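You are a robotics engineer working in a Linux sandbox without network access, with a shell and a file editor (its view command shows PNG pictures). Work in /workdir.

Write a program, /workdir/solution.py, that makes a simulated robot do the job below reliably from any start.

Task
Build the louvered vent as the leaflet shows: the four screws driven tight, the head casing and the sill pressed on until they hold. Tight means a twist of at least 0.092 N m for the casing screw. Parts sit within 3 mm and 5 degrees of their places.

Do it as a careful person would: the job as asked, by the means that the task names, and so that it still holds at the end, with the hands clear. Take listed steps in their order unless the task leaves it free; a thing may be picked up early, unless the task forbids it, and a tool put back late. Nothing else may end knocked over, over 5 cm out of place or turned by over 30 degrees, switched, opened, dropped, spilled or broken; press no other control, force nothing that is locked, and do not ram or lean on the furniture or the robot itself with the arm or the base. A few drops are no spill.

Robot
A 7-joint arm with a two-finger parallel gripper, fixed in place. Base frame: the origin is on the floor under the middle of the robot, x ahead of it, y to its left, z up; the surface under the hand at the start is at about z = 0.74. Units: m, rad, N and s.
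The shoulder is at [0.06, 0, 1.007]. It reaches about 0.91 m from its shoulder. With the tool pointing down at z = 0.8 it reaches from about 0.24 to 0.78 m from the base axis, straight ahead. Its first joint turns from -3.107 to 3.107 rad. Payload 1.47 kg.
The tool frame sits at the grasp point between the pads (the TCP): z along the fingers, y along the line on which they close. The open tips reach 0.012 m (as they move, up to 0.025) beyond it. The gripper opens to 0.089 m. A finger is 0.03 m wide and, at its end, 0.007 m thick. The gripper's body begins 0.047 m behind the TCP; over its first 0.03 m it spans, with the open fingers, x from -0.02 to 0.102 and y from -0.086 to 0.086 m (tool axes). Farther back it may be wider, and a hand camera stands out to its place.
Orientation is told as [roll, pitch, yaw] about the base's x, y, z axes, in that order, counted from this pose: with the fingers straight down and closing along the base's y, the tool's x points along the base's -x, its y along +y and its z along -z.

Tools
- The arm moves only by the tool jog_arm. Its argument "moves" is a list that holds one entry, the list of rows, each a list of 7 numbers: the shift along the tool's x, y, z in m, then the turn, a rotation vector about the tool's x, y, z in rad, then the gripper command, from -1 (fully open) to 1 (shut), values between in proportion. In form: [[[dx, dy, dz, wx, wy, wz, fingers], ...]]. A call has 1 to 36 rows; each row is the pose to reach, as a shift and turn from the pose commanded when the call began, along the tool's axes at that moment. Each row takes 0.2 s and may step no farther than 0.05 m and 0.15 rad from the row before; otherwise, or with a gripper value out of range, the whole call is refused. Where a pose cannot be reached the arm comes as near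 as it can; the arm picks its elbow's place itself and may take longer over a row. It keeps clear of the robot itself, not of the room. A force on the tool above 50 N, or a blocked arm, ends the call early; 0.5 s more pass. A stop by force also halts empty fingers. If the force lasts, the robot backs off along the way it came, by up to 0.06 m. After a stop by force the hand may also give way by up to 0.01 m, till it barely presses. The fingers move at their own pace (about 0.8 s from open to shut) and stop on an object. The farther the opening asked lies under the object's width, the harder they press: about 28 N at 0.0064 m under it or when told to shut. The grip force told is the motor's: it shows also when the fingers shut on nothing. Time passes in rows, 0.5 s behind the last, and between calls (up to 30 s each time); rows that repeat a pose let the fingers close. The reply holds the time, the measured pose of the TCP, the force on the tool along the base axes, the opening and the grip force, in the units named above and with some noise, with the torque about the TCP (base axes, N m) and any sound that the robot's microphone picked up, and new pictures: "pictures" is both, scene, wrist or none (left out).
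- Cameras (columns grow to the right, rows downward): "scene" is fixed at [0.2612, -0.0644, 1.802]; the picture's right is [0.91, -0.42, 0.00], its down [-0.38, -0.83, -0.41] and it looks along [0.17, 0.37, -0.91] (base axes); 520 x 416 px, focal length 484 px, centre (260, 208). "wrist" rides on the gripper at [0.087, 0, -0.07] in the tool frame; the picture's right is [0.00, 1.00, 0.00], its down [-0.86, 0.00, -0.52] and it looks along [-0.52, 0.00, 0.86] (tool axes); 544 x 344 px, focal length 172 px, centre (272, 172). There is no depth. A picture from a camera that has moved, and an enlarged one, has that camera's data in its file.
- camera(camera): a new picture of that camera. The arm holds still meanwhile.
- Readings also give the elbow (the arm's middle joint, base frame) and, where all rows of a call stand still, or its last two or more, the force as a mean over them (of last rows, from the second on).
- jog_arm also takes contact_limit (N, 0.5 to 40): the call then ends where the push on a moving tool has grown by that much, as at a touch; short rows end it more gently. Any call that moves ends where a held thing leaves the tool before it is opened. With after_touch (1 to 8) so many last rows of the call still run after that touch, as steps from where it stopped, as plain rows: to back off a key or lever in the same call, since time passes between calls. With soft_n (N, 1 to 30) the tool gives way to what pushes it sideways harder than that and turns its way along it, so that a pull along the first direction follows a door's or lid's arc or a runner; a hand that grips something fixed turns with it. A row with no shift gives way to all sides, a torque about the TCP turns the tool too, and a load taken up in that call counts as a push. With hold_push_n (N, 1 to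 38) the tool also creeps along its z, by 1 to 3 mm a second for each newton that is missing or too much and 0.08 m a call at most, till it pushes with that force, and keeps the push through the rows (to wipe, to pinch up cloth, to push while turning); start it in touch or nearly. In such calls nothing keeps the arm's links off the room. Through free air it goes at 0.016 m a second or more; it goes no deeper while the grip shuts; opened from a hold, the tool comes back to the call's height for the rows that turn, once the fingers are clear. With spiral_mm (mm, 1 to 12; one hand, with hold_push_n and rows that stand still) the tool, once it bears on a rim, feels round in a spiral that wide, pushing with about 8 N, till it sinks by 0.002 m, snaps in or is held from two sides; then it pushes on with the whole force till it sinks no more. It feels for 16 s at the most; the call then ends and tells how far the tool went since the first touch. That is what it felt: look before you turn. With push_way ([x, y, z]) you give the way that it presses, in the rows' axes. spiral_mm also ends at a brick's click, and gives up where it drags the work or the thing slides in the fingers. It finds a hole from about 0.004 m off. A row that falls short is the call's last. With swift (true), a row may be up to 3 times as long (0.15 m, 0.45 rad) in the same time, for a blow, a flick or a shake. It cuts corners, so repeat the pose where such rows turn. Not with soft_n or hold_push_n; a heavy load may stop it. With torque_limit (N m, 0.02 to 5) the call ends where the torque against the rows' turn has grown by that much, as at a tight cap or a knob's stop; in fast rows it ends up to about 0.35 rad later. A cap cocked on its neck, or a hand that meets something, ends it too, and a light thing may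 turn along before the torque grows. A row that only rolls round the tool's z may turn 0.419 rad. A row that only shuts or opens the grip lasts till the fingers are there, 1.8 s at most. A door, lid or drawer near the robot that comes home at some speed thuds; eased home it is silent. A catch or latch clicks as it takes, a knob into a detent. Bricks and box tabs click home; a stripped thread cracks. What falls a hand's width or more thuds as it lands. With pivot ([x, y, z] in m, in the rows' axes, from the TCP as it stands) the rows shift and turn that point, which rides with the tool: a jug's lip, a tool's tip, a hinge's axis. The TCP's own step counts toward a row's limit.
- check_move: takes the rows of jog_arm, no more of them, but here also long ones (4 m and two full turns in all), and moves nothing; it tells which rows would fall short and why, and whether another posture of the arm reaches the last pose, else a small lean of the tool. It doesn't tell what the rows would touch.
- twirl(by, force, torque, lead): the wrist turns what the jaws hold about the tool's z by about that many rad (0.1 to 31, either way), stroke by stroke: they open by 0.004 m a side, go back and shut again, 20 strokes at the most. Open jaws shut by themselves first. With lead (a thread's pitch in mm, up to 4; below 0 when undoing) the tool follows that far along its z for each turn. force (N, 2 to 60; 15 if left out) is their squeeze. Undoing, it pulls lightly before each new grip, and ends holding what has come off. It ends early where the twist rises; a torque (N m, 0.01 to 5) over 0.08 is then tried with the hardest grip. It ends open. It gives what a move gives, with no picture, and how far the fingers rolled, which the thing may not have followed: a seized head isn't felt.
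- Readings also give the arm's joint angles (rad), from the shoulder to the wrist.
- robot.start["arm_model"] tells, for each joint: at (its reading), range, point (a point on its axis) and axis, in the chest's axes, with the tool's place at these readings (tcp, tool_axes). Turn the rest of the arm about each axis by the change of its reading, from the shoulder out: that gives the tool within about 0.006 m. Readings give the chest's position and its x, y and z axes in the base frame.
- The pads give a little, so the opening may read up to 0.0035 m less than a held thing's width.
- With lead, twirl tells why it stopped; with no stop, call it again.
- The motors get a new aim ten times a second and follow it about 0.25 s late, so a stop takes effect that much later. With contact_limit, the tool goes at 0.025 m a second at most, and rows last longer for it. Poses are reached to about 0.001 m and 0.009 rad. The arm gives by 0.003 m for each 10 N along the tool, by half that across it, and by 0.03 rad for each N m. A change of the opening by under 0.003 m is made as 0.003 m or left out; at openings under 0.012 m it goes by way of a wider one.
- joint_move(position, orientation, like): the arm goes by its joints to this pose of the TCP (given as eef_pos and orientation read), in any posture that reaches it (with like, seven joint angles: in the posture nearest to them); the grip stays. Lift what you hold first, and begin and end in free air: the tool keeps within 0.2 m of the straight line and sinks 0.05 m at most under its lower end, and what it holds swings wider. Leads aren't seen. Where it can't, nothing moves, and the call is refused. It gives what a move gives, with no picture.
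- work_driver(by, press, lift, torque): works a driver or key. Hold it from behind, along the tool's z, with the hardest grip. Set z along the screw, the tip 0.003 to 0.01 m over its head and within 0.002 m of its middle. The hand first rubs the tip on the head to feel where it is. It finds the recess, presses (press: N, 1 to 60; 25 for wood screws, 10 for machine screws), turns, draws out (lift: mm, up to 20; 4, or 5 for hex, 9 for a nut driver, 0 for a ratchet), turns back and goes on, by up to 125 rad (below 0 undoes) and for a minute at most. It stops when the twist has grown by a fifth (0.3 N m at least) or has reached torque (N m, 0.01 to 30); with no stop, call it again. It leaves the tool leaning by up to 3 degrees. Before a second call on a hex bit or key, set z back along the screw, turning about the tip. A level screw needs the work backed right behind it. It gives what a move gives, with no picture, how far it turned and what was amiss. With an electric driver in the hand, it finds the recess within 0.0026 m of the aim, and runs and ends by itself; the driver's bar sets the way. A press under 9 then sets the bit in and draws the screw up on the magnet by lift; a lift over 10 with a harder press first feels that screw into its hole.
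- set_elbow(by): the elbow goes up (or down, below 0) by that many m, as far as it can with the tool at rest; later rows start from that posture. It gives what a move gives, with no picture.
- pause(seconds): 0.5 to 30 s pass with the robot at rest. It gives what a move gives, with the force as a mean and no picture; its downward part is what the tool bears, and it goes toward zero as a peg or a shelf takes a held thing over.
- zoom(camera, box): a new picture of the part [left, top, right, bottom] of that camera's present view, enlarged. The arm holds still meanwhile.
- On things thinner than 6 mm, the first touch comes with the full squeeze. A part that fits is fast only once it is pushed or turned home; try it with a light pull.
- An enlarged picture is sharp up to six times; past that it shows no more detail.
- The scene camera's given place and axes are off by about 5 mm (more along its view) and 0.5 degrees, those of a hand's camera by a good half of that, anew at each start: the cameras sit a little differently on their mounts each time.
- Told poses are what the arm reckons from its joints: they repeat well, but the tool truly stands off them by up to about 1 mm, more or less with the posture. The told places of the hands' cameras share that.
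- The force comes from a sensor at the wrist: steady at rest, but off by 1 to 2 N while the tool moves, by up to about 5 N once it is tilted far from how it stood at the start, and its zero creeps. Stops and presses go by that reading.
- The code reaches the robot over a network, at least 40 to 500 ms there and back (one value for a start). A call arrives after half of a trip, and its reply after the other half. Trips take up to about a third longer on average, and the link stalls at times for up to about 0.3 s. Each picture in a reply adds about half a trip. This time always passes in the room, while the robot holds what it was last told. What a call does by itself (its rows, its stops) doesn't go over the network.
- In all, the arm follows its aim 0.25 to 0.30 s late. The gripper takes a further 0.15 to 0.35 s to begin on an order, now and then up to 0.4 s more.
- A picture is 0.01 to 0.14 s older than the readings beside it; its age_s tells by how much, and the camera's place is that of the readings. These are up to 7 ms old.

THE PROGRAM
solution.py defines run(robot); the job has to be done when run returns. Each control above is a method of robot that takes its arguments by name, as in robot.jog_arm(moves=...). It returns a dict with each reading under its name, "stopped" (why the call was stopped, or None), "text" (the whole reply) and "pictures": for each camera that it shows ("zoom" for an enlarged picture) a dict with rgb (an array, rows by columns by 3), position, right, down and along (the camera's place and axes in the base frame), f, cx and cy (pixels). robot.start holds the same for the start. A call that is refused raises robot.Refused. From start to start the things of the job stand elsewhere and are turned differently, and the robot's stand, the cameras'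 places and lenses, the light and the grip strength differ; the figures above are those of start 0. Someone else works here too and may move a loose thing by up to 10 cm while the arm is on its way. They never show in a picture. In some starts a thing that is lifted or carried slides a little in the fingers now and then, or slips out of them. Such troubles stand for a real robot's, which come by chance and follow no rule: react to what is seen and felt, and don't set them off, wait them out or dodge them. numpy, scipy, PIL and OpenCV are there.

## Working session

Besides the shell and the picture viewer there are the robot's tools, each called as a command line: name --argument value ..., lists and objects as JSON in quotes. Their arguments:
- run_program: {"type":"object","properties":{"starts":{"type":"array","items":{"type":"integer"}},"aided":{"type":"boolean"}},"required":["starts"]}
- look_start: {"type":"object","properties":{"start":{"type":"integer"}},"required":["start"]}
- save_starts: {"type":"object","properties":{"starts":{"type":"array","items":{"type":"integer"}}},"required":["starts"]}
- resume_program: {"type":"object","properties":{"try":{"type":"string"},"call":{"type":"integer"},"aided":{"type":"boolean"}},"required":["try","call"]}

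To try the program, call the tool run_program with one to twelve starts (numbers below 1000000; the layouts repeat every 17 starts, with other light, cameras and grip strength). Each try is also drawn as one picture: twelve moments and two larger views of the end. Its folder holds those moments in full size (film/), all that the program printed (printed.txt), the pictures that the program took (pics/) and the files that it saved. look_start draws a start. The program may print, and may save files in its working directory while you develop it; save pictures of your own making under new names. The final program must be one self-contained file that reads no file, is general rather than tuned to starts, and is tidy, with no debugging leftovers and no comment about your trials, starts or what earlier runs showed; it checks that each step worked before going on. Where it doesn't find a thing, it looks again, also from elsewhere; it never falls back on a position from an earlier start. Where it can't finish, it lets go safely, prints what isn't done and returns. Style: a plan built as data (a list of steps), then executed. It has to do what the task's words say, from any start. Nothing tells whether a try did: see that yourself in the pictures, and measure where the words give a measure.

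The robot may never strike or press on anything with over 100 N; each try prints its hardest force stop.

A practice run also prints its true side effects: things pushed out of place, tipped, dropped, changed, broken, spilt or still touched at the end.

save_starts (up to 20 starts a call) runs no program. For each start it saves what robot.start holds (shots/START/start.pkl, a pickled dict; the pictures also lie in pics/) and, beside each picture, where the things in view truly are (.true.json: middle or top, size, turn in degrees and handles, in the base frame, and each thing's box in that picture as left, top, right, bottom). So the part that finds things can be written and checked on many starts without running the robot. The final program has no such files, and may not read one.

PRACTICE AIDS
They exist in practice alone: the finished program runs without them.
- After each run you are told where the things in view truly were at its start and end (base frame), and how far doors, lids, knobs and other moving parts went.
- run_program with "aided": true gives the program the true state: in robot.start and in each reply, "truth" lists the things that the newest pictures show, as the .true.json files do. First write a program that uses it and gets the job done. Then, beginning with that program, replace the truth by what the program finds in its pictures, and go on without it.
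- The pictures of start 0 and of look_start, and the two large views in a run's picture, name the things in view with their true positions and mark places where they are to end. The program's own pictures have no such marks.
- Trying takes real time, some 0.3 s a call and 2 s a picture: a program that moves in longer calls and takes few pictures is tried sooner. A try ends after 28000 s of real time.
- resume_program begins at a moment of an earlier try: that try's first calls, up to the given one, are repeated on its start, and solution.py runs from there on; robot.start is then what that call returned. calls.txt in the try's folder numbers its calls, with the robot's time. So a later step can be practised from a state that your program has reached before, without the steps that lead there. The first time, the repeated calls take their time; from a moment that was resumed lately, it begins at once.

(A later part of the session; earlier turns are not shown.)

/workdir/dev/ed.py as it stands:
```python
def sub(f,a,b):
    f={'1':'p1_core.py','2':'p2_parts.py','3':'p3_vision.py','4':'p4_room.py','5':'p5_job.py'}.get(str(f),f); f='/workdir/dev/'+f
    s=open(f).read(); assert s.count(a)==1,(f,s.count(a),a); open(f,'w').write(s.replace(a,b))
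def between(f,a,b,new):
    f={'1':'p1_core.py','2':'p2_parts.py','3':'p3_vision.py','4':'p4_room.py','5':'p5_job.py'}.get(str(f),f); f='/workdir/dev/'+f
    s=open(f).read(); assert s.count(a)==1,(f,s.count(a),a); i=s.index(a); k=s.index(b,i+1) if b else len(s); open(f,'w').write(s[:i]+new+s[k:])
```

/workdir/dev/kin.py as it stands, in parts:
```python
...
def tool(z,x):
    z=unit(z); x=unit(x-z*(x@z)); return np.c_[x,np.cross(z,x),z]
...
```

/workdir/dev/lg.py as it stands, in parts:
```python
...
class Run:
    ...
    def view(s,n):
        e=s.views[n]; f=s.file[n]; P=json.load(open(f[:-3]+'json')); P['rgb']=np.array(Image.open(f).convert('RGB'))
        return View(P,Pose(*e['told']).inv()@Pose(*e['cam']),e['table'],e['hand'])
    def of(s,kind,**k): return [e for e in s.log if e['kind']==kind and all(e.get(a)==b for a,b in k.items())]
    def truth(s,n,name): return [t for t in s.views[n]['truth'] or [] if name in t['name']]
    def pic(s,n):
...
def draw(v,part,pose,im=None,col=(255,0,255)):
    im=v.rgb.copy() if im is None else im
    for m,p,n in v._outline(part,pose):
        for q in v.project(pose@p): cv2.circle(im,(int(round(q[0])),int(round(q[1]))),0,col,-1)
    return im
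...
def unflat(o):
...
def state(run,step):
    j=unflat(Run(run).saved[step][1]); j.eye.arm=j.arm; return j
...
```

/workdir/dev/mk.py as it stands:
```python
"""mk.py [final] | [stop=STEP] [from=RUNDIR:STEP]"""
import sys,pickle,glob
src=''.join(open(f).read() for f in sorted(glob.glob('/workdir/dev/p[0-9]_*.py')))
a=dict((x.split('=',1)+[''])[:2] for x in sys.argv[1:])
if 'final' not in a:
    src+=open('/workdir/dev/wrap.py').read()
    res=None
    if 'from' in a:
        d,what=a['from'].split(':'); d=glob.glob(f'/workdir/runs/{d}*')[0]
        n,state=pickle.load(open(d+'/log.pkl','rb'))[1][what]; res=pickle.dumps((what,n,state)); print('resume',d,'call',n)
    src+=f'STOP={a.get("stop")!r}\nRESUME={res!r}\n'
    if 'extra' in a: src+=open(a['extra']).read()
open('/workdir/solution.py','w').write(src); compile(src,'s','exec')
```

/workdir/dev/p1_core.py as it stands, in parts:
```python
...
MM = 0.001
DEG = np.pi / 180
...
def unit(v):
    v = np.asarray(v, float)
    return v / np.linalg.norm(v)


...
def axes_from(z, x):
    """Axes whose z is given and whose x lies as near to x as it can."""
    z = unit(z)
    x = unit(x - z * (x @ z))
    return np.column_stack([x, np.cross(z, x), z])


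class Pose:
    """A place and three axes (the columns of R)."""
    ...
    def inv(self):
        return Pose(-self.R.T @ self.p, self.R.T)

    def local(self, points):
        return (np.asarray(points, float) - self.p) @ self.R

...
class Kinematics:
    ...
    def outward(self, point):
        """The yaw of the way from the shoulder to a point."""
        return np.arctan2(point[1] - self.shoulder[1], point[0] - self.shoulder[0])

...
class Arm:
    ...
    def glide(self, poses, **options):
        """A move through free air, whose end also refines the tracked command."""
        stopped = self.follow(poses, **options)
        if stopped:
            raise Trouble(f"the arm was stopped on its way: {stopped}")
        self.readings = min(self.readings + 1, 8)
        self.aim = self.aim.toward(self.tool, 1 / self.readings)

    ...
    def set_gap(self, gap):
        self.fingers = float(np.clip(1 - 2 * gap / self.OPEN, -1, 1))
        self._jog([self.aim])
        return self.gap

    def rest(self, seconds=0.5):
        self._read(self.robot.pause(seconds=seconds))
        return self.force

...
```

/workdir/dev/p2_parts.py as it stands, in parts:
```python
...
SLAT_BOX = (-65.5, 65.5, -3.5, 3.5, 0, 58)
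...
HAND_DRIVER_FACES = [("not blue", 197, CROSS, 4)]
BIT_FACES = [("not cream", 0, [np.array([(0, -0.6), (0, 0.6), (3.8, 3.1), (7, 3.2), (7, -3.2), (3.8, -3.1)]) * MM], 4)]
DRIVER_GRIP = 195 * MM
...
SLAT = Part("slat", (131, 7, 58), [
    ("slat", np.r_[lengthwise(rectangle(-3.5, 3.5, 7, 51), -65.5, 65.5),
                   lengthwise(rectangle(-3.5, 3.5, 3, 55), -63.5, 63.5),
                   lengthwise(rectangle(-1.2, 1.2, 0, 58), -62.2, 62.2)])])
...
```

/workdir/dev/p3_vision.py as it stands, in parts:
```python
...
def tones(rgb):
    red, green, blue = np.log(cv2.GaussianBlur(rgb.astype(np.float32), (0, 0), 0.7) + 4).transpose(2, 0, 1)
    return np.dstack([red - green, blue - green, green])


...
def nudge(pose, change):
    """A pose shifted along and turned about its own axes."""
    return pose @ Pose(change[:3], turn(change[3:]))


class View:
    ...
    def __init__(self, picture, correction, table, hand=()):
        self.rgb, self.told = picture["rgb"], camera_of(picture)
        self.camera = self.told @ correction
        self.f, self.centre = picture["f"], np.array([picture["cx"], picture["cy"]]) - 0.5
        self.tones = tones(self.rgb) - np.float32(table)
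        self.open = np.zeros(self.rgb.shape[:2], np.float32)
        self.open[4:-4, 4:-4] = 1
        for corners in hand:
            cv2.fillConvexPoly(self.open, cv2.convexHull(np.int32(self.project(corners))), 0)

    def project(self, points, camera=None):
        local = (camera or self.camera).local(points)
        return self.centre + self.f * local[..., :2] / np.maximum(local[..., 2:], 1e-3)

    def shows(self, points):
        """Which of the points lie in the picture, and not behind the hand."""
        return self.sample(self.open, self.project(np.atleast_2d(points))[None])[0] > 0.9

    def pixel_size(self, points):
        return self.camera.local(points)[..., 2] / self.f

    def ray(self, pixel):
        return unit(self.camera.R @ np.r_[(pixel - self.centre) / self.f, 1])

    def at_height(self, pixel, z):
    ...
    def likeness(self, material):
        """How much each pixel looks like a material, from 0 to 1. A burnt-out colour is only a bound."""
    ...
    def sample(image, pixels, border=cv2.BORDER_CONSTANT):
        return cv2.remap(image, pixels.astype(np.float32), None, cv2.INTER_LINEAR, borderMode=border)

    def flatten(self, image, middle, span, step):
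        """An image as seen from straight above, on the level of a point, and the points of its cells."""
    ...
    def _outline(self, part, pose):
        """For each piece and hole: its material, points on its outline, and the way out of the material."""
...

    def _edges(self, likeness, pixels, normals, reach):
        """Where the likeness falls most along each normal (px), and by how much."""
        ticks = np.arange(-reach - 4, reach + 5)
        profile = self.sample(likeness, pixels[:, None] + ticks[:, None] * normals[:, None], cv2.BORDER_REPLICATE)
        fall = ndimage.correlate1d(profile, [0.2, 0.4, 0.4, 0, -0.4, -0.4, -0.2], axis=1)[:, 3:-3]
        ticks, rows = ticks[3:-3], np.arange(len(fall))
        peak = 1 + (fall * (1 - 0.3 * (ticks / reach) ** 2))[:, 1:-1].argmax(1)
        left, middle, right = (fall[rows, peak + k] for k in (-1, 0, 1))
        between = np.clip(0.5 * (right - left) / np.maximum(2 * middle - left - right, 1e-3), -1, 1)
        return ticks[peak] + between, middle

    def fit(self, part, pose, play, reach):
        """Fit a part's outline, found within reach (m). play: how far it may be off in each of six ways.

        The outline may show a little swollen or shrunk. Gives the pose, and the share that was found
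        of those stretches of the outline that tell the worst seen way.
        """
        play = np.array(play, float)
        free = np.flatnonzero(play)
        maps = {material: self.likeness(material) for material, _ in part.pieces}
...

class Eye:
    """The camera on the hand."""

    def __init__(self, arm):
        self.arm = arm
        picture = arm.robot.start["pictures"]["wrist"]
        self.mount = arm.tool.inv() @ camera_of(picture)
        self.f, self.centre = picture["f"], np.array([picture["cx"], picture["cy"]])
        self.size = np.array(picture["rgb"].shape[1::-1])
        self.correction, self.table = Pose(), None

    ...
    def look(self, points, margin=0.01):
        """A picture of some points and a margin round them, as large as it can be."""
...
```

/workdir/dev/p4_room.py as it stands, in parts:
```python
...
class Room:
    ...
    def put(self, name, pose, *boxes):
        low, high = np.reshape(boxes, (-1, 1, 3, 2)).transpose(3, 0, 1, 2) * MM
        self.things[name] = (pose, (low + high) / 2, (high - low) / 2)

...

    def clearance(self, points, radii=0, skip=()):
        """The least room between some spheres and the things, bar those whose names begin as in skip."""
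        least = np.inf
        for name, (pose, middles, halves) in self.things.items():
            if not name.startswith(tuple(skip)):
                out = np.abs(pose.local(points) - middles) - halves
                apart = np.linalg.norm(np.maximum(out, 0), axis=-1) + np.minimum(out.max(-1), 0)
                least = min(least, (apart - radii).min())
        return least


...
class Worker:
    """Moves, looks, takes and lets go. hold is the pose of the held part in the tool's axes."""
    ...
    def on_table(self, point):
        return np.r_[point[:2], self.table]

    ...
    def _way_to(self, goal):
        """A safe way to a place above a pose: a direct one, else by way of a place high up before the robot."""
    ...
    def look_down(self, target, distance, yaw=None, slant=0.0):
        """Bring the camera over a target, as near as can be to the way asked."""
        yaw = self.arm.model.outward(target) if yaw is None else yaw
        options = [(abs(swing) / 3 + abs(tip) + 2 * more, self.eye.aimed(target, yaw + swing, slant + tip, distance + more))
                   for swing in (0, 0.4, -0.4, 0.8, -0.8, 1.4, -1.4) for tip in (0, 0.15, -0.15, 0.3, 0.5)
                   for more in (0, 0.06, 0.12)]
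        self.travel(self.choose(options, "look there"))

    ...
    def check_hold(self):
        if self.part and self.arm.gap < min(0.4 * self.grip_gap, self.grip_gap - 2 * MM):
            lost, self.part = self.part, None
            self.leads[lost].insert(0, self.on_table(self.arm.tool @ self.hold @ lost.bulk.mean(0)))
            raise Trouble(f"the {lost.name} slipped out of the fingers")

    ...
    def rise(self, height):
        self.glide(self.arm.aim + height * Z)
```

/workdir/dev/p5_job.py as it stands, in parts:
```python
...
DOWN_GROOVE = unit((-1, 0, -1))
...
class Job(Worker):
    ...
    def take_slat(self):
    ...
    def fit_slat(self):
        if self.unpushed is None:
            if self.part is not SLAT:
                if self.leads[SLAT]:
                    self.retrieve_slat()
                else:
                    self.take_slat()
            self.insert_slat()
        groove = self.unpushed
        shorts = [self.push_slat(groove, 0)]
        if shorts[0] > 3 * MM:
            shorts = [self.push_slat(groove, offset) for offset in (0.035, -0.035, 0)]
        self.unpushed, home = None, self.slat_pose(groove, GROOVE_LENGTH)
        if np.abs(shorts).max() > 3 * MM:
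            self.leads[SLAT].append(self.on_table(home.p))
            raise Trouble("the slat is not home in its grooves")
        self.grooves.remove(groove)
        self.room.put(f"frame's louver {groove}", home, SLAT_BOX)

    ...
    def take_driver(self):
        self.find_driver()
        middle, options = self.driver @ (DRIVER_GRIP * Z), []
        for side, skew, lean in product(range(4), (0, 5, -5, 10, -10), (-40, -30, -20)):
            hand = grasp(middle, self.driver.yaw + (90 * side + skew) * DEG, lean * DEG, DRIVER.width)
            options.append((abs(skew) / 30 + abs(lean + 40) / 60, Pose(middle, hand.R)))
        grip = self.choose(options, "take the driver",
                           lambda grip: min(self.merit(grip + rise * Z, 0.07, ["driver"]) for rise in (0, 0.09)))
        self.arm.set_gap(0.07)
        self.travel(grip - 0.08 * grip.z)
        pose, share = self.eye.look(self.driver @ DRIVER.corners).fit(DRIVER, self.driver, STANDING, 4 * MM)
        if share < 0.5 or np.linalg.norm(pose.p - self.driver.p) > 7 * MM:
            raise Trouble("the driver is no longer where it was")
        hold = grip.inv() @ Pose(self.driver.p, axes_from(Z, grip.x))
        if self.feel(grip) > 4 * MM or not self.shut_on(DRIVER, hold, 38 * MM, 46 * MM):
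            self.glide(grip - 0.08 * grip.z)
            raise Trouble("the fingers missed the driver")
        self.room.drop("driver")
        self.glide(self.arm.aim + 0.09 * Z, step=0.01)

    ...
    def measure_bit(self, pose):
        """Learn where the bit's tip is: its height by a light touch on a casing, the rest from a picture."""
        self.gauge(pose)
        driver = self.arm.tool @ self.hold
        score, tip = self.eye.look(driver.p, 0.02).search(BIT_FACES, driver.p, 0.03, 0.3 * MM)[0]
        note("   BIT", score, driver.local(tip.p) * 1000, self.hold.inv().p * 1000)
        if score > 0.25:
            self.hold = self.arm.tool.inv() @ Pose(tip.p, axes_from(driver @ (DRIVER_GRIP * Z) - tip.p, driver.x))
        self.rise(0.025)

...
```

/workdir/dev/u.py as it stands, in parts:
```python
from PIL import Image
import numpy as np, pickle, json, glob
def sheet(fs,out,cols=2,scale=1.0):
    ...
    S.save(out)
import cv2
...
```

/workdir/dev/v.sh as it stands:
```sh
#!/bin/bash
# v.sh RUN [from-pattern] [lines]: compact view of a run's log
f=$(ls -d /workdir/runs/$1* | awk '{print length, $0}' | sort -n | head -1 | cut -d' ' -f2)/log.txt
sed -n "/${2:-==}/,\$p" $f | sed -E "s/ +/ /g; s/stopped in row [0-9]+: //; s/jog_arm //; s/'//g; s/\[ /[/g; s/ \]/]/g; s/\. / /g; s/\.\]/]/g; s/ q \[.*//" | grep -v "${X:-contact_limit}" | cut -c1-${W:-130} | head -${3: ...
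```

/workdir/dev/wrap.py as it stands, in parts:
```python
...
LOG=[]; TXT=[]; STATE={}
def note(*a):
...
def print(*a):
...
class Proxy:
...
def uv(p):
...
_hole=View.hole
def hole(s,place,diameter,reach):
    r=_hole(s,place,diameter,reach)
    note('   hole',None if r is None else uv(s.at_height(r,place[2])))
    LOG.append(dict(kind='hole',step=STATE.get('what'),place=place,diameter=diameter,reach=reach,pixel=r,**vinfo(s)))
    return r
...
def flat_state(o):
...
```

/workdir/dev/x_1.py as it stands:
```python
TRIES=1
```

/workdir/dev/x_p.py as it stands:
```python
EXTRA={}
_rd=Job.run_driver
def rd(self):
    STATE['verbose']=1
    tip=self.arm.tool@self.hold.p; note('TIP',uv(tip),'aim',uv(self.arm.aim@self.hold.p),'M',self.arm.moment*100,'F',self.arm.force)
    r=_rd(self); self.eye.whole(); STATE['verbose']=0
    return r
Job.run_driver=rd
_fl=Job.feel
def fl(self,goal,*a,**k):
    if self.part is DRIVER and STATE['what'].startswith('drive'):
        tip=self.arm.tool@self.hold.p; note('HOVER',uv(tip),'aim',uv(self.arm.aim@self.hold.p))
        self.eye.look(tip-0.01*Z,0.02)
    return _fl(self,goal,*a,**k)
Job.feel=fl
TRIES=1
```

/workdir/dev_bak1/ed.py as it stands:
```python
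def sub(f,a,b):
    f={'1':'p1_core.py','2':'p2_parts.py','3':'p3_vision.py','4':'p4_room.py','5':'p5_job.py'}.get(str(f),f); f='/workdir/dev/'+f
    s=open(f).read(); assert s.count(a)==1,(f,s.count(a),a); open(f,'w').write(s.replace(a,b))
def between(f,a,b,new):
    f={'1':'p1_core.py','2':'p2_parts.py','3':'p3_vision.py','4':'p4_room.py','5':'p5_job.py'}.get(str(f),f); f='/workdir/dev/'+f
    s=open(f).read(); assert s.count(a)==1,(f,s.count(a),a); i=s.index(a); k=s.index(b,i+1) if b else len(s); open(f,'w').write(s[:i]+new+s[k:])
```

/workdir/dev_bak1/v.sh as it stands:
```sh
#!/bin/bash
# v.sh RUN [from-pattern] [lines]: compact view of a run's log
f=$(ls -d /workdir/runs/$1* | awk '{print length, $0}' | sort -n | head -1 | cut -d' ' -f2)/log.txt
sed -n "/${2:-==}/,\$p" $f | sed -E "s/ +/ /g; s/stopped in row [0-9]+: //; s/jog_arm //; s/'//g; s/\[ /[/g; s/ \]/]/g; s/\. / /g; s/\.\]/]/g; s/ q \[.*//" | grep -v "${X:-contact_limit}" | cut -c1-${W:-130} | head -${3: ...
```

View /workdir/pics/a.png

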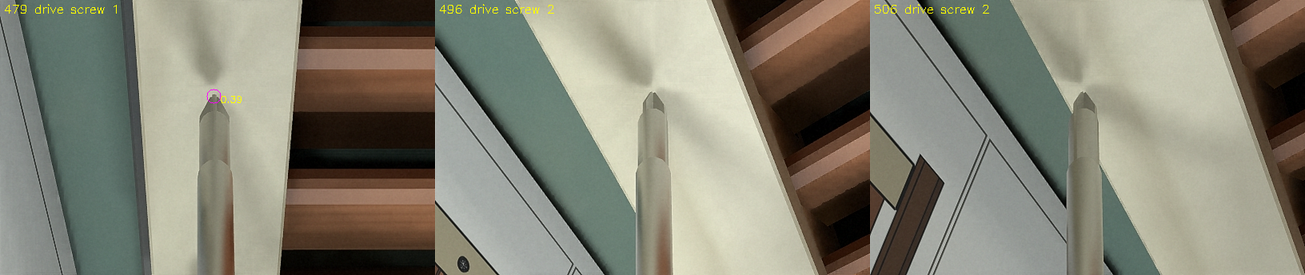

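```bash
cd /workdir/dev; cat > e_.py <<'EOF'
from ed import *
between(2,"BIT_FACES =","DRIVER_GRIP",'BIT_SIDE = np.array([(0, 0.5), (3.8, 3.1), (9, 3.2)]) * MM\n')
sub(3,'''

class Eye:''','''
    def point(self, side, place, reach):
        """The tip of an upright pointed bar on the level of a place, and how clearly it shows.

        side: the bar's outline as it shows on that level, by length from the tip and half width.
        """
        step, way = 0.2 * MM, unit((place - self.camera.p) * (1, 1, 0))
        half = int(side.max() / step) + 1
        ticks = np.arange(-int(reach / step) - half, int(reach / step) + half + 1) * step
        points = place + ticks[:, None, None] * way + ticks[None, :, None] * np.cross(Z, way)
        slope = np.gradient(self.sample(self.tones[..., 2], self.project(points), cv2.BORDER_REPLICATE), axis=1)
        scores = []
        for sign, start in product((1, -1), range(len(side) - 1)):
            line = np.zeros((2 * half + 1, 2 * half + 1), np.float32)
            cv2.line(line, *np.int32(side[start:start + 2, ::-1] * (sign, 1) / step + half + 0.5), 1, 2)
            scores.append(cv2.filter2D(np.clip(sign * slope / 0.06, 0, 1), -1, line / line.sum()))
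        score = (np.mean(scores, 0) + np.min(scores, 0))[half:-half, half:-half] / 2
        return points[half:-half, half:-half][np.unravel_index(score.argmax(), score.shape)], score.max()


class Eye:''')
EOF
python3 e_.py; cat > t33.py <<'EOF'
__name__='x'; exec(open('/workdir/dev/lg.py').read())
ims=[]
for name,step,ns in (('040_start9','drive screw 2',(567,581,595,609)),('043_start5','drive screw 2',(479,496,506,528))):
  r=Run(name); j=state(name,step)
  for n in ns:
    v=r.view(n); tool=v.told@j.eye.mount.inv(); tip=tool@j.hold.p
    fl=v.flatten(v.rgb,tip,0.016,0.15*MM)[0]
    t=time.time(); p,s=v.point(BIT_SIDE,tip,0.025); d=(p-tip)*1000; p2,s2=v.point(BIT_SIDE,p+0.018*unit((tip-v.camera.p)*(1,1,0)),0.015);p3,s3=v.point(BIT_SIDE,p+0.017*np.cross(Z,unit((tip-v.camera.p)*(1,1,0))),0.015)
    print(n,'%.2f (%.2f %.2f)'%(s,s2,s3),d,'%.1fs'%(time.time()-t)); cv2.drawMarker(fl,(int(106+d[0]/.15),int(106+d[1]/.15)),(255,0,255),0,9)
    ims.append(fl)
sheet(ims,'/workdir/pics/a.png',4,1)
EOF
python3 t33.py
```

```text
567 0.92 (0.41 0.35) [-1.5  1.3  0. ] 0.1s
581 0.76 (0.60 0.52) [-1.5  1.5  0. ] 0.1s
595 0.91 (0.43 0.36) [-2.2  2.   0. ] 0.1s
609 0.76 (0.42 0.40) [-2.3  2.1  0. ] 0.1s
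479 0.79 (0.45 0.57) [0. 0. 0.] 0.1s
496 0.58 (0.41 0.50) [ 0.2 -0.6  0. ] 0.1s
506 0.62 (0.67 0.74) [-17.4 -30.8   0. ] 0.1s
528 0.53 (0.39 0.21) [-0.2 -2.8  0. ] 0.0s
```

View /workdir/pics/a.png

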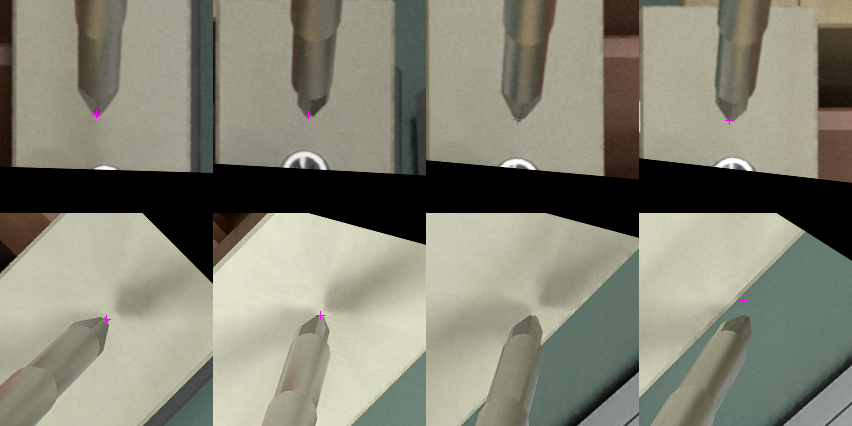

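```bash
cd /workdir/dev; cat > e_.py <<'EOF'
from ed import *
sub(3,'''        slope = np.gradient(self.sample(self.tones[..., 2], self.project(points), cv2.BORDER_REPLICATE), axis=1)
''','''        flat = np.exp(self.sample(self.tones[..., 2], self.project(points), cv2.BORDER_REPLICATE))
        slope = np.clip(np.gradient(flat, axis=1) / (0.05 * np.percentile(flat, 80)), -1, 1)
''')
sub(3,"cv2.filter2D(np.clip(sign * slope / 0.06, 0, 1), -1, line / line.sum())","cv2.filter2D(sign * slope, -1, line / line.sum())")
between(5,"        score, tip = self.eye.look(driver.p, 0.02)","        self.rise(0.025)",'''        tip, score = self.eye.look(driver.p, 0.02).point(BIT_SIDE, driver.p, (7, 7, 12, 25)[self.tries % 4] * MM)
        note("   BIT", score, driver.local(tip) * 1000, self.hold.inv().p * 1000)
        if score > 0.4:
            self.hold = self.arm.tool.inv() @ Pose(tip, axes_from(driver @ (DRIVER_GRIP * Z) - tip, driver.x))
''')
EOF
python3 e_.py; python3 t33.py;  python3 mk.py "from=039_start5:drive screw 1" "stop=set the sill on" extra=x_1.py
```

```text
567 0.91 (0.29 0.21) [-1.5  1.3  0. ] 0.1s
581 0.75 (0.33 0.26) [-1.5  1.5  0. ] 0.1s
595 0.89 (0.23 0.21) [-2.2  2.   0. ] 0.1s
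609 0.76 (0.18 0.23) [-2.3  2.1  0. ] 0.1s
479 0.77 (0.43 0.23) [ 0.1 -0.1  0. ] 0.1s
496 0.52 (0.35 0.23) [ 0.2 -0.8  0. ] 0.1s
506 0.33 (0.27 0.21) [-0.4  0.1  0. ] 0.1s
528 0.45 (0.28 0.18) [-0.1 -2.5  0. ] 0.1s
resume /workdir/runs/039_start5 call 464
```

resume_program --try "039_start5" --call 464

```text
start 5: the program ran to its end; ended at 847 s after 84 calls; force stops 0; side effects: none; picture: runs/044_start5/film.png
truly, at the start (base frame, m): louver slat middle [0.161, 0.444, 0.774], turned 45.0 degrees; louver slat middle [0.181, 0.464, 0.774], turned 45.0 degrees; louver slat middle [0.201, 0.484, 0.774], turned 45.0 degrees; louver slat middle [0.221, 0.503, 0.774], turned 45.0 degrees; louver slat middle [0.24, 0.523, 0.774], turned 45.0 degrees; louver slat middle [0.26, 0.543, 0.774], turned 45.0 degrees; louver slat middle [0.28, 0.563, 0.774], turned 45.0 degrees; louver slat middle [0.3, 0.583, 0.774], turned 45.0 degrees; louver slat middle [0.32, 0.602, 0.774], turned 45.0 degrees; side casing middle [0.328, 0.215, 0.746], turned -47.0 degrees; side casing middle [0.345, 0.295, 0.746], turned -48.0 degrees; head casing middle [0.591, 0.105, 0.755], turned -45.0 degrees; dark sill middle [0.695, 0.054, 0.753], turned -45.0 degrees; casing screw middle [0.683, -0.151, 0.743], turned 60.0 degrees; vent frame middle [0.499, 0.357, 0.769], turned -45.0 degrees; vent leaflet middle [0.619, 0.549, 0.873], turned -41.0 degrees
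truly, at the end (base frame, m): louver slat middle [0.419, 0.436, 0.767], turned -45.0 degrees; louver slat middle [0.577, 0.278, 0.767], turned -45.0 degrees; louver slat middle [0.557, 0.297, 0.767], turned -45.0 degrees; louver slat middle [0.538, 0.318, 0.767], turned -45.0 degrees; louver slat middle [0.518, 0.338, 0.767], turned -45.0 degrees; louver slat middle [0.498, 0.357, 0.767], turned -45.0 degrees; louver slat middle [0.479, 0.377, 0.767], turned -45.0 degrees; louver slat middle [0.459, 0.397, 0.767], turned -45.0 degrees; louver slat middle [0.439, 0.417, 0.767], turned -45.0 degrees; side casing middle [0.446, 0.305, 0.796], turned -45.0 degrees; side casing middle [0.551, 0.41, 0.796], turned 135.0 degrees; head casing middle [0.591, 0.105, 0.755], turned -45.0 degrees; dark sill middle [0.695, 0.054, 0.753], turned -45.0 degrees; casing screw middle [0.625, 0.335, 0.793], turned -80.0 degrees; casing screw middle [0.477, 0.484, 0.793], turned -94.0 degrees; electric cross screwdriver middle [0.784, 0.243, 0.899], turned -30.0 degrees
[548] Not done: set the sill on and the steps after it
```

```bash
cd /workdir/dev; X="contact_limit\|hold_push_n: [0-9]*} stop: \[\]" ./v.sh 044_start5 "drive screw 1" 50 | grep -v "search\|fit"
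```

```text
[464] == drive screw 1 t None
[472] feel short -0.3 tcp [279.8 122 202.4]
[473] shut driver True 42.1 tool z [2 64 -77]
[477] feel short 8.0 tcp [-59.5 74.5 262]
[479] BIT 0.8146863 [-3.4 0.6 -0] [0.7 0.5 199]
[482] feel short 8.0 tcp [-104.7 74.6 274]
[482] drive [0 0 0] 0.011951298991464285
[487] {hold_push_n: 10} stop: [heard: click] F [0.6, 0.3, 6.7] M [-0.26, 0.19, 0.55] gap 0.0421 z 1.0023
[491] == drive screw 2 t 750.0
[494] feel short 4.1 tcp [60.5 73.9 262.1]
[496] BIT 0.54512936 [0.6 0.2 -0] [0.6 0.5 199.1]
[499] feel short 9.3 tcp [105.4 74.2 275.4]
[499] drive [0 0 0] 0.013301743273475325
[505] {hold_push_n: 12} stop: [heard: click] F [0.8, -0.9, 8.8] M [-0.39, 0.28, 0.58] gap 0.0421 z 1.0021
[509] == drive screw 3 t 780.0
[512] feel short 3.9 tcp [-59.7 -73 262]
[514] BIT 0.7407125 [0.2 0 0] [0.6 0.5 199]
[517] feel short 7.8 tcp [-104.3 -73.6 273.8]
[517] drive [0 0 0] 0.011799429342251953
[522] {hold_push_n: 10} stop: [heard: click] F [0.1, -0.4, 7.6] M [-0.32, 0.19, 0.61] gap 0.0421 z 1.002
[526] == drive screw 4 t 807.6
[529] feel short 6.2 tcp [60.6 -73.1 264.2]
[531] BIT 0.6052637 [-2.8 0.2 0] [0.6 0.5 201.2]
[534] feel short 7.4 tcp [105.8 -73.7 275.6]
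[534] drive [0 0 0] 0.011371388932822
[539] {hold_push_n: 10} stop: [heard: click] F [0.7, -0.4, 7.9] M [-0.38, 0.18, 0.57] gap 0.0421 z 1.0049
[543] == put the driver back t 835.1
[546] feel short 2.3 tcp [280.7 121.2 207.5]
[546] return 0.0022716513962754347
[548] == set the sill on t 846.7
[548] PRINT Not done: set the sill on and the steps after it
```

```bash
cd /workdir/dev; cat > x_d.py <<'EOF'
# deliberate drops for practice: DROPS maps a step's name to the share of the way at which to let go
import random
def survey(self,spot,tag):
    self.arm.set_gap(0.085); o=self.arm.model.outward(spot)
    for swing,slant in ((0,0),(0,35),(80,35),(-80,35)):
        self.look_down(spot,0.3,o+swing*DEG,slant*DEG); self.eye.look(spot,0.15)
        LOG.append(dict(kind='survey',n=Proxy.n,tag=tag,spot=spot,state=flat_state(self)))
_tv=Worker.travel
def tv(s,goal):
    f=DROPS.get(STATE['what'])
    if s.part and f is not None:
        del DROPS[STATE['what']]
        way=s._way_to(goal)+[goal]
        if f>1: way+=[goal+(f-1)*0.1*DOWN_GROOVE@s.frame.R.T if s.part is SLAT else goal-(f-1)*0.1*Z]
        if f: s.arm.glide(way[:int(min(f,1)*len(way))+1])
        g=s.arm.gap; s.arm.set_gap(g+0.0045); s.arm.rest(0.7); s.arm.set_gap(0); note('DROPPED',STATE['what'],f,uv(s.arm.tool@s.hold.p)); s.check_hold()
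    _tv(s,goal)
Worker.travel=tv
EOF
cat > x_s.py <<'EOF'
def rs(self):
    spot=self.leads[SLAT].pop(0)+0.03*Z; survey(self,spot,STATE['what'])
    if STATE['what'] in LAST: raise SystemExit
    self.take_slat()
Job.retrieve_slat=rs
EOF
(cat x_d.py x_s.py; echo 'DROPS={"slat 1":0.25,"slat 4":1.0,"slat 6":0.6}; LAST=["slat 6"]') > x_p.py; python3 mk.py extra=x_p.py
```

```text
(no output)
```

run_program --starts '[10,11]' --aided true

```text
start 10: the program ran to its end; ended at 444 s after 221 calls; force stops 0; side effects: none; picture: runs/045_start10/film.png
truly, at the start (base frame, m): louver slat middle [0.126, 0.479, 0.774], turned 45.0 degrees; louver slat middle [0.146, 0.499, 0.774], turned 45.0 degrees; louver slat middle [0.166, 0.519, 0.774], turned 45.0 degrees; louver slat middle [0.185, 0.539, 0.774], turned 45.0 degrees; louver slat middle [0.205, 0.559, 0.774], turned 45.0 degrees; louver slat middle [0.225, 0.578, 0.774], turned 45.0 degrees; louver slat middle [0.245, 0.598, 0.774], turned 45.0 degrees; louver slat middle [0.265, 0.618, 0.774], turned 45.0 degrees; louver slat middle [0.284, 0.638, 0.774], turned 45.0 degrees; side casing middle [0.333, 0.217, 0.746], turned -48.0 degrees; side casing middle [0.36, 0.293, 0.746], turned -39.0 degrees; head casing middle [0.551, 0.13, 0.755], turned -66.0 degrees; dark sill middle [0.629, 0.05, 0.753], turned -49.0 degrees; vent frame middle [0.463, 0.392, 0.769], turned -45.0 degrees
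truly, at the end (base frame, m): louver slat middle [0.126, 0.479, 0.774], turned 45.0 degrees; louver slat middle [0.413, 0.352, 0.793], turned -135.0 degrees; louver slat middle [0.482, 0.373, 0.767], turned -45.0 degrees; louver slat middle [0.463, 0.393, 0.767], turned -45.0 degrees; louver slat middle [0.522, 0.33, 0.769], turned -135.0 degrees; louver slat middle [0.443, 0.413, 0.767], turned -45.0 degrees; louver slat middle [0.424, 0.433, 0.767], turned -45.0 degrees; louver slat middle [0.404, 0.453, 0.767], turned -45.0 degrees; louver slat middle [0.344, 0.562, 0.757], turned -45.0 degrees; side casing middle [0.333, 0.217, 0.746], turned -48.0 degrees; side casing middle [0.36, 0.293, 0.746], turned -39.0 degrees; head casing middle [0.551, 0.13, 0.755], turned -66.0 degrees; dark sill middle [0.629, 0.05, 0.753], turned -49.0 degrees; vent frame middle [0.463, 0.393, 0.769], turned -45.0 degrees; vent leaflet middle [0.599, 0.65, 0.873], turned -50.0 degrees
truly, parts that move: way bar (green end pushed in: it drives in; red: o slides from -5 (shut) to 5 (open) mm: 5 at the start, 5 to 5 on the way, 5 at the end
[56] slat 1: the slat slipped out of the fingers
[141] slat 4: the slat slipped out of the fingers
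[207] slat 6: the slat slipped out of the fingers
[221] exit

start 11: the program ran to its end; ended at 575 s after 358 calls; force stops 0; side effects: none; picture: runs/045_start11/film.png
truly, at the start (base frame, m): louver slat middle [0.161, 0.373, 0.774], turned 45.0 degrees; louver slat middle [0.181, 0.393, 0.774], turned 45.0 degrees; louver slat middle [0.201, 0.413, 0.774], turned 45.0 degrees; louver slat middle [0.221, 0.433, 0.774], turned 45.0 degrees; louver slat middle [0.24, 0.453, 0.774], turned 45.0 degrees; louver slat middle [0.26, 0.472, 0.774], turned 45.0 degrees; louver slat middle [0.28, 0.492, 0.774], turned 45.0 degrees; louver slat middle [0.3, 0.512, 0.774], turned 45.0 degrees; louver slat middle [0.32, 0.532, 0.774], turned 45.0 degrees; side casing middle [0.321, 0.152, 0.746], turned -50.0 degrees; side casing middle [0.369, 0.213, 0.746], turned -45.0 degrees; head casing middle [0.598, 0.023, 0.755], turned -43.0 degrees; dark sill middle [0.669, -0.022, 0.753], turned -31.0 degrees; vent frame middle [0.499, 0.286, 0.769], turned -45.0 degrees
truly, at the end (base frame, m): louver slat middle [0.161, 0.373, 0.774], turned 45.0 degrees; louver slat middle [0.181, 0.393, 0.774], turned 45.0 degrees; louver slat middle [0.201, 0.413, 0.774], turned 45.0 degrees; louver slat middle [0.522, 0.257, 0.778], turned -135.0 degrees; louver slat middle [0.511, 0.27, 0.769], turned 45.0 degrees; louver slat middle [0.478, 0.307, 0.767], turned -45.0 degrees; louver slat middle [0.458, 0.327, 0.767], turned -45.0 degrees; louver slat middle [0.439, 0.347, 0.767], turned -45.0 degrees; louver slat middle [0.428, 0.506, 0.759], turned 176.0 degrees; side casing middle [0.321, 0.152, 0.746], turned -50.0 degrees; side casing middle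 [0.369, 0.213, 0.746], turned -45.0 degrees; head casing middle [0.598, 0.023, 0.755], turned -43.0 degrees; dark sill middle [0.669, -0.022, 0.753], turned -31.0 degrees; vent frame middle [0.498, 0.287, 0.769], turned -45.0 degrees; vent leaflet middle [0.69, 0.464, 0.873], turned -49.0 degrees; electric cross screwdriver middle [0.8, 0.137, 0.899], turned -30.0 degrees
truly, parts that move: way bar (green end pushed in: it drives in; red: o slides from -5 (shut) to 5 (open) mm: 5 at the start, 5 to 5 on the way, 5 at the end
[58] slat 1: the slat slipped out of the fingers
[141] slat 4: the slat slipped out of the fingers
[206] slat 4: the slat does not go into its grooves
[250] slat 4: the slat does not go into its grooves
[294] slat 4: the slat does not go into its grooves
[338] slat 4: the slat does not go into its grooves
[357] slat 4: the arm was stopped on its way: stopped in row 12: the held thing left the tool; the commanded pose is now the measured one
[358] Not done: slat 4 and the steps after it
```

```bash
cd /workdir/dev; python3 - <<'EOF'
__name__='x'; exec(open('/workdir/dev/lg.py').read())
ims=[]
for name in ('045_start10','045_start11'):
    r=Run(name); ns=[e['n'] for e in r.of('survey')]
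    ims+=[r.pic(n) for i,n in enumerate(ns) if i%4 in(0,2)]
sheet(ims,'/workdir/pics/a.png',4,0.62)
EOF
```

```text
(no output)
```

View /workdir/pics/a.png

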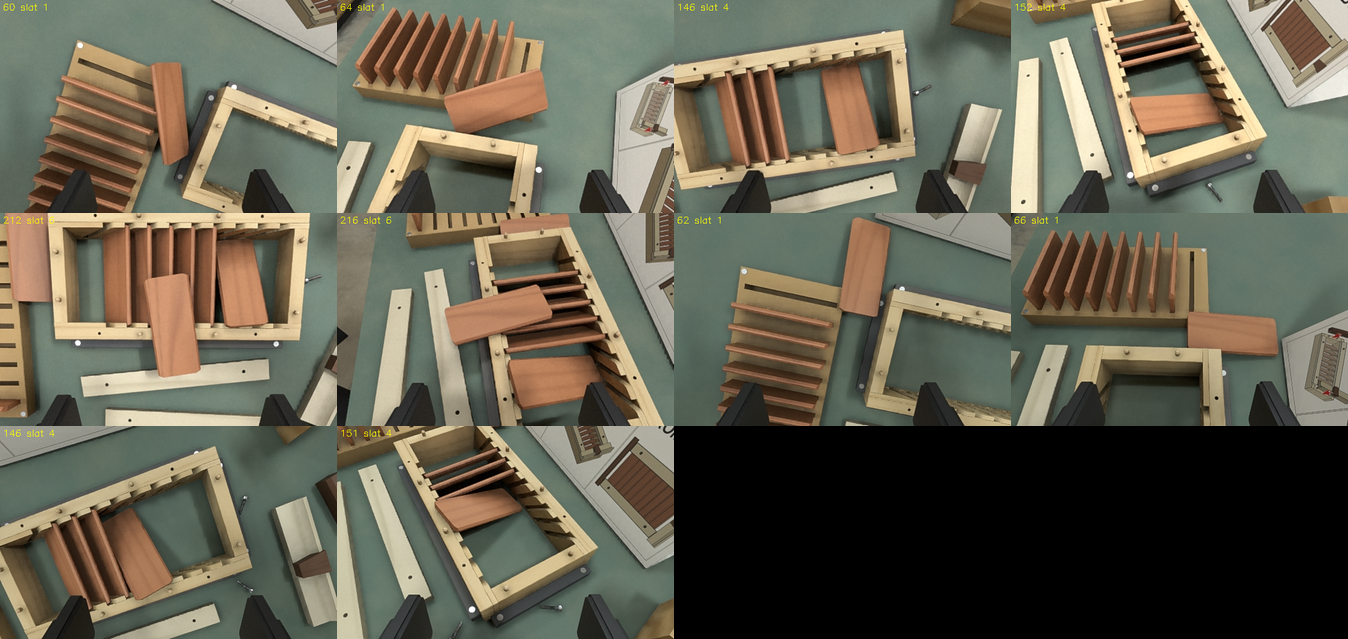

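```bash
cd /workdir/dev; cat > e_.py <<'EOF'
from ed import *
# ---- multi-view fit
between(3,"    def fit(self, part, pose, play, reach):","    def hole(",'''    def edges(self, part, pose, within):
        """For points on a part's outline: their normals, where their edges show, the pixel size, the contrast."""
        for material, points, normals in self._outline(part, pose):
            pixels, scale = self.project(pose @ points), self.pixel_size(pose @ points)
            offsets, falls = self._falls(self.likeness(material), pixels, normals,
                                         int(np.clip(max(within, MM) / np.median(scale), 3, 60)))
            yield points, normals, pixels + offsets[:, None] * normals, scale, falls

    def fit(self, part, pose, play, reach):
        return fit_outline([self], part, pose, play, reach)

''')
sub(3,"    def _edges(self, likeness, pixels, normals, reach):","    def _falls(self, likeness, pixels, normals, reach):")
sub(3,'''

class Eye:''','''

def fit_outline(views, part, pose, play, reach):
    """Fit a part's outline, found within reach (m). play: how far it may be off in each of six ways.

    The outline may show a little swollen or shrunk. Gives the pose, and the share that was found
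    of those stretches of the outline that tell the worst seen way.
    """
    play = np.array(play, float)
    free = np.flatnonzero(play)
    amounts, start = np.zeros(len(free) + 1), pose

    def posed(amounts):
        change = np.zeros(6)
        change[free] = amounts[:-1] * play[free]
        return nudge(start, change)

    def misses(amounts):
        trial = posed(amounts)
        pixels = np.vstack([view.project(trial @ points) for view, (points, *_) in found])
        return (((pixels - targets) * normals).sum(1) + 0.5 * amounts[-1]) * scale / slack

    for within in (reach, 0.7 * reach, 0.4 * reach, 0.2 * reach, 0):
        found = [(view, edges) for view in views for edges in view.edges(part, pose, within)]
        if not found:
            return start, 0.0
        _, normals, targets, scale, falls = map(np.concatenate, zip(*(edges for _, edges in found)))
        slack = np.maximum(np.maximum(0.3 * within, 0.3 * MM), 0.7 * scale)
        weight = np.clip(falls / 0.3 - 0.3, 0, 1)
        amounts = least_squares(lambda a: np.r_[misses(a) * weight, a], amounts, loss="cauchy").x
        pose = posed(amounts)
    met = (np.abs(misses(amounts)) < 2.5) & (falls > 0.2)
    telling = [((misses(amounts + 0.01 * way) - misses(amounts)) / 0.01) ** 2 for way in np.eye(len(amounts))[:-1]]
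    return pose, min(say @ met / (say.sum() + 1) for say in telling)


class Lookout:
    """Finds a bar-shaped part in any pose, from several views of it among known things."""

    def __init__(self, views, part, room, alike):
        """alike: how the names of the known things of the part's colour begin."""
        self.views, self.part, self.gains = views, part, []
        self.middle, self.half = part.bulk.mean(0), np.ptp(part.bulk, axis=0) / 2
        for view in views:
            view.depth = room.depths(view, "")
            twins = cv2.dilate(np.uint8(room.depths(view, alike) < view.depth + MM), np.ones((5, 5), np.uint8))
            like = np.clip(3 * sum(view.likeness(material) for material, _ in part.pieces) - 0.3, 0, 1)
            steps = np.linalg.norm(np.gradient(view.tones, axis=(0, 1)), axis=(0, 3))
            busy = np.clip(cv2.dilate(steps, np.ones((5, 5), np.uint8)) / 0.05 - 1, 0, 1)
            due = cv2.dilate(np.uint8(np.abs(cv2.Laplacian(view.depth, -1)) > 4 * MM), np.ones((3, 3), np.uint8))
            gain = 2 * like - 2 - busy + np.where(twins, 0.1 + due * (1 - busy), 1)
            self.gains.append(np.float32(gain * view.open))
            view.twins = twins
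        self.spots, self.axes, self.areas = [], [], []
        for axis in range(3):
            ticks = [np.linspace(2 * MM - h, h - 2 * MM, 2 + int(h / 0.008)) for h in self.half]
            ticks[axis] = [self.half[axis]]
            face = np.stack(np.meshgrid(*ticks), -1).reshape(-1, 3)
            self.spots += list(face)
            self.axes += [axis] * len(face)
            self.areas += [self.half.prod() / self.half[axis] / len(face)] * len(face)
        self.spots, self.areas = np.float32(self.spots), np.float32(self.areas) / sum(self.areas)

    def scores(self, centres, turns):
        """How well each of many poses of the part's middle accounts for the pictures."""
        total = 0
        for view, gain in zip(self.views, self.gains):
            eye = np.einsum("pi,pij->pj", view.camera.p - centres, turns)
            local = (self.spots * np.sign(eye)[:, None]) @ (view.camera.R.T @ turns).transpose(0, 2, 1)
            local += view.camera.local(centres)[:, None]
            pixels = view.centre + view.f * local[..., :2] / local[..., 2:]
            seen = local[..., 2] < view.sample(view.depth, pixels) + 3 * MM
            facing = np.abs(eye / np.linalg.norm(eye, axis=1, keepdims=True))[:, self.axes]
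            total += (view.sample(gain, pixels) * seen * facing) @ self.areas
        return total / len(self.views)

    def find(self, spot, span, guesses=()):
        """The best pose within a span of a spot on the table, and its score. Some guesses are tried too."""
        random = np.random.default_rng(0)
        centres = spot + random.uniform((-span, -span, 0), (span, span, 0.1), (30000, 3))
        turns = Rotation.from_quat(random.normal(size=(30000, 4))).as_matrix()
        best = np.argsort(-self.scores(centres, turns))[:400]
        centres = np.array([*centres[best], *(pose @ self.middle for pose in guesses)])
        turns = np.array([*turns[best], *(pose.R for pose in guesses)])
        for count, step in zip(np.geomspace(len(centres), 8, 45).astype(int), np.geomspace(0.015, 0.0005, 45)):
            change = random.normal(size=(len(centres), 16, 6)) * (random.random((len(centres), 16, 6)) < 0.6) * step
            change[:, 0] = 0
            arms = np.linalg.norm(self.half * (1 - np.eye(3)), axis=1)
            spins = Rotation.from_rotvec(change[..., 3:].reshape(-1, 3) / arms).as_matrix().reshape(-1, 16, 3, 3)
            centres, turns = centres[:, None] + change[..., :3], turns[:, None] @ spins
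            scores = self.scores(centres.reshape(-1, 3), turns.reshape(-1, 3, 3)).reshape(-1, 16)
            rows = np.argsort(-scores.max(1))[:count]
            centres, turns = centres[rows, scores[rows].argmax(1)], turns[rows, scores[rows].argmax(1)]
        return Pose(centres[0], turns[0]) @ Pose(-self.middle), scores.max()


class Eye:''')
sub(3,'''        self.open = np.zeros(self.rgb.shape[:2], np.float32)
''','''        self.depth = np.full(self.rgb.shape[:2], 9.0, np.float32)
        self.open = np.zeros(self.rgb.shape[:2], np.float32)
''')
between(3,"    def shows(self, points):","    def pixel_size",'''    def shows(self, points):
        """Which of the points lie in the picture, and not behind the hand or a known thing."""
        points = np.atleast_2d(points)
        pixels = self.project(points)[None]
        before = self.camera.local(points)[:, 2] < self.sample(self.depth, pixels)[0] + 3 * MM
        return before & (self.sample(self.open, pixels)[0] > 0.9)

''')
sub(3,'''        return unit(self.camera.R @ np.r_[(pixel - self.centre) / self.f, 1])
''','''        """The way in which a pixel looks, per metre of depth."""
        return np.insert((pixel - self.centre) / self.f, 2, 1, axis=-1) @ self.camera.R.T
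''')
sub(4,'''    def clearance(self, points, radii=0, skip=()):''','''    def depths(self, view, names):
        """For each pixel of a view, the depth of the nearest of the things whose names begin in some ways."""
        depth = np.full(view.depth.shape, 9.0, np.float32)
        rays = view.ray(np.dstack(np.indices(depth.shape)[::-1]))
        for name, (pose, middles, halves) in self.things.items():
            if name.startswith(names) and name not in ("litter", "robot"):
                slopes = np.float32(1 / (rays @ pose.R + 1e-9)).transpose(2, 0, 1).copy()
                for middle, half in zip(np.float32(middles - pose.local(view.camera.p)), np.float32(halves)):
                    reach, spread = middle[0, :, None, None] * slopes, half[0, :, None, None] * np.abs(slopes)
                    near, far = (reach - spread).max(0), (reach + spread).min(0)
                    depth = np.where((0 < near) & (near < far), np.minimum(depth, near), depth)
        return depth

    def clearance(self, points, radii=0, skip=()):''')
EOF
python3 e_.py; cat > t35.py <<'EOF'
__name__='x'; exec(open('/workdir/dev/lg.py').read())
import os
def cases(names):
    for name in names:
        r=Run(name); S=r.of('survey')
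        for k in range(0,len(S)-3,4):
            yield name,r,S[k:k+4]
ims=[]; prev={}
for name,r,S in cases(sys.argv[1:] or ('039_start7','045_start10','045_start11')):
    j=unflat(S[-1]['state']); views=[r.view(e['n']) for e in S]
    for k,p in enumerate(prev.get(name,[])): j.room.put(f'slat old{k}',p,SLAT_BOX)
    t=time.time(); L=Lookout(views,SLAT,j.room,("slat","frame's louver")); t1=time.time()-t
    pose,score=L.find(j.on_table(S[0]['spot']),0.15); t2=time.time()-t
    for v in views: v.open*=1-v.twins
    p2,share=fit_outline(views,SLAT,pose,(3*MM,3*MM,3*MM,0.1,0.1,0.1),4*MM)
    prev.setdefault(name,[]).append(p2)
    T=[t for e in S for t in r.truth(e['n'],'louver slat')]; c=p2@L.middle; tr=min(T,key=lambda t:np.linalg.norm(c-t['centre']))
    tl=lambda p:min(np.degrees(np.arccos(abs(p.z[2]))),999)
    print(name,S[0]['n'],'score %.2f share %.2f'%(score,share),'coarse',(pose@L.middle-tr['centre'])*1000,'fine',(c-tr['centre'])*1000,'tilt %.1f %.1f true %d'%(tl(pose),tl(p2),min(tr['tilt'],180-tr['tilt'])),'dyaw %.1f'%((np.degrees(p2.yaw)-tr['yaw']+45)%90-45),'%.1f %.1f %.1fs'%(t1,t2,time.time()-t))
    g=np.clip(L.gains[0]*60+150,0,255).astype(np.uint8)
    ims+=[draw(views[0],SLAT,p2,col=(0,255,255)),np.dstack([g]*3)]
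sheet(ims,'/workdir/pics/a.png',4,0.6)
EOF
python3 t35.py
```

```text
039_start7 120 score 0.40 share 0.90 coarse [ -3.4   3.8 -18.4] fine [-0.6 -0.3 -1.1] tilt 82.2 79.0 true 79 dyaw 29.4 0.5 2.9 3.1s
045_start10 60 score 0.27 share 0.95 coarse [ -3.8   6.3 -10.4] fine [-1.1  0.3  0.5] tilt 30.4 40.9 true 40 dyaw 4.6 0.4 2.7 2.8s
045_start10 146 score 0.36 share 0.65 coarse [  1.    8.  -15.3] fine [-0.7  0.4 -1.8] tilt 68.8 88.2 true 88 dyaw 5.5 0.3 2.5 2.7s
045_start10 212 score 0.26 share 1.00 coarse [ -5.4  13.6 -14.5] fine [-0.2  1.   0.3] tilt 75.4 89.9 true 90 dyaw 9.4 0.4 2.7 2.9s
045_start11 62 score 0.28 share 0.65 coarse [15.1  0.5  6.9] fine [-0.3  1.4 -0.7] tilt 50.4 80.6 true 78 dyaw -38.3 0.4 2.7 2.9s
045_start11 146 score 0.40 share 1.00 coarse [ -1.3  12.8 -14.4] fine [-0.8  0.7 -0.9] tilt 84.4 84.9 true 86 dyaw 12.2 0.4 2.6 2.8s
```

View /workdir/pics/a.png

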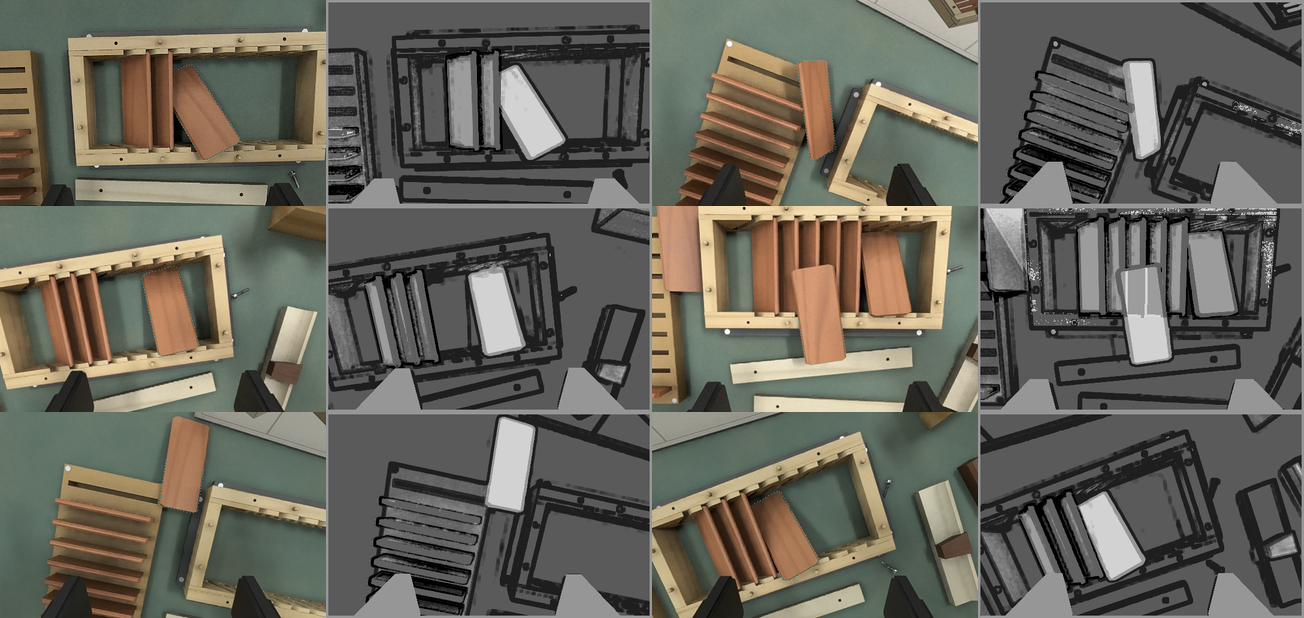

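```bash
cd /workdir/dev; cat > e_.py <<'EOF'
from ed import *
sub(3,"            total += (view.sample(gain, pixels) * seen * facing) @ self.areas\n","            total += (view.sample(gain, pixels) * seen * facing * (0.3 / local[..., 2]) ** 2) @ self.areas\n")
EOF
python3 e_.py; python3 t35.py; cat >> t35.py <<'EOF'
print(L.scores(np.array([p@L.middle for p in (pose,p2)]),np.array([pose.R,p2.R]))*100)
EOF
python3 t35.py 045_start11 | tail -1
```

```text
039_start7 120 score 0.37 share 0.90 coarse [ -3.3   4.4 -17.4] fine [-0.6 -0.3 -1.1] tilt 82.5 79.0 true 79 dyaw 29.4 0.3 1.9 2.0s
045_start10 60 score 0.29 share 0.97 coarse [-2.7  4.1 -8.1] fine [-1.1  0.3  0.5] tilt 29.3 40.9 true 40 dyaw 4.6 0.2 1.7 1.8s
045_start10 146 score 0.35 share 0.95 coarse [  0.7   8.6 -13.9] fine [-0.6  0.2 -0.4] tilt 66.7 89.0 true 88 dyaw 5.1 0.3 1.7 1.8s
045_start10 212 score 0.31 share 0.44 coarse [  3.9   2.1 -10. ] fine [ 1.2  1.  -2.1] tilt 13.8 14.3 true 90 dyaw 14.5 0.2 1.8 1.9s
045_start11 62 score 0.28 share 0.68 coarse [15.  -1.6  9.5] fine [-0.3  1.4 -0.8] tilt 45.5 80.6 true 78 dyaw -38.3 0.2 1.8 2.0s
045_start11 146 score 0.41 share 1.00 coarse [-6.5  3.2 -7.9] fine [-0.8  0.7 -0.9] tilt 73.3 84.9 true 86 dyaw 12.2 0.2 1.8 1.9s
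[41.5 14.7]
```

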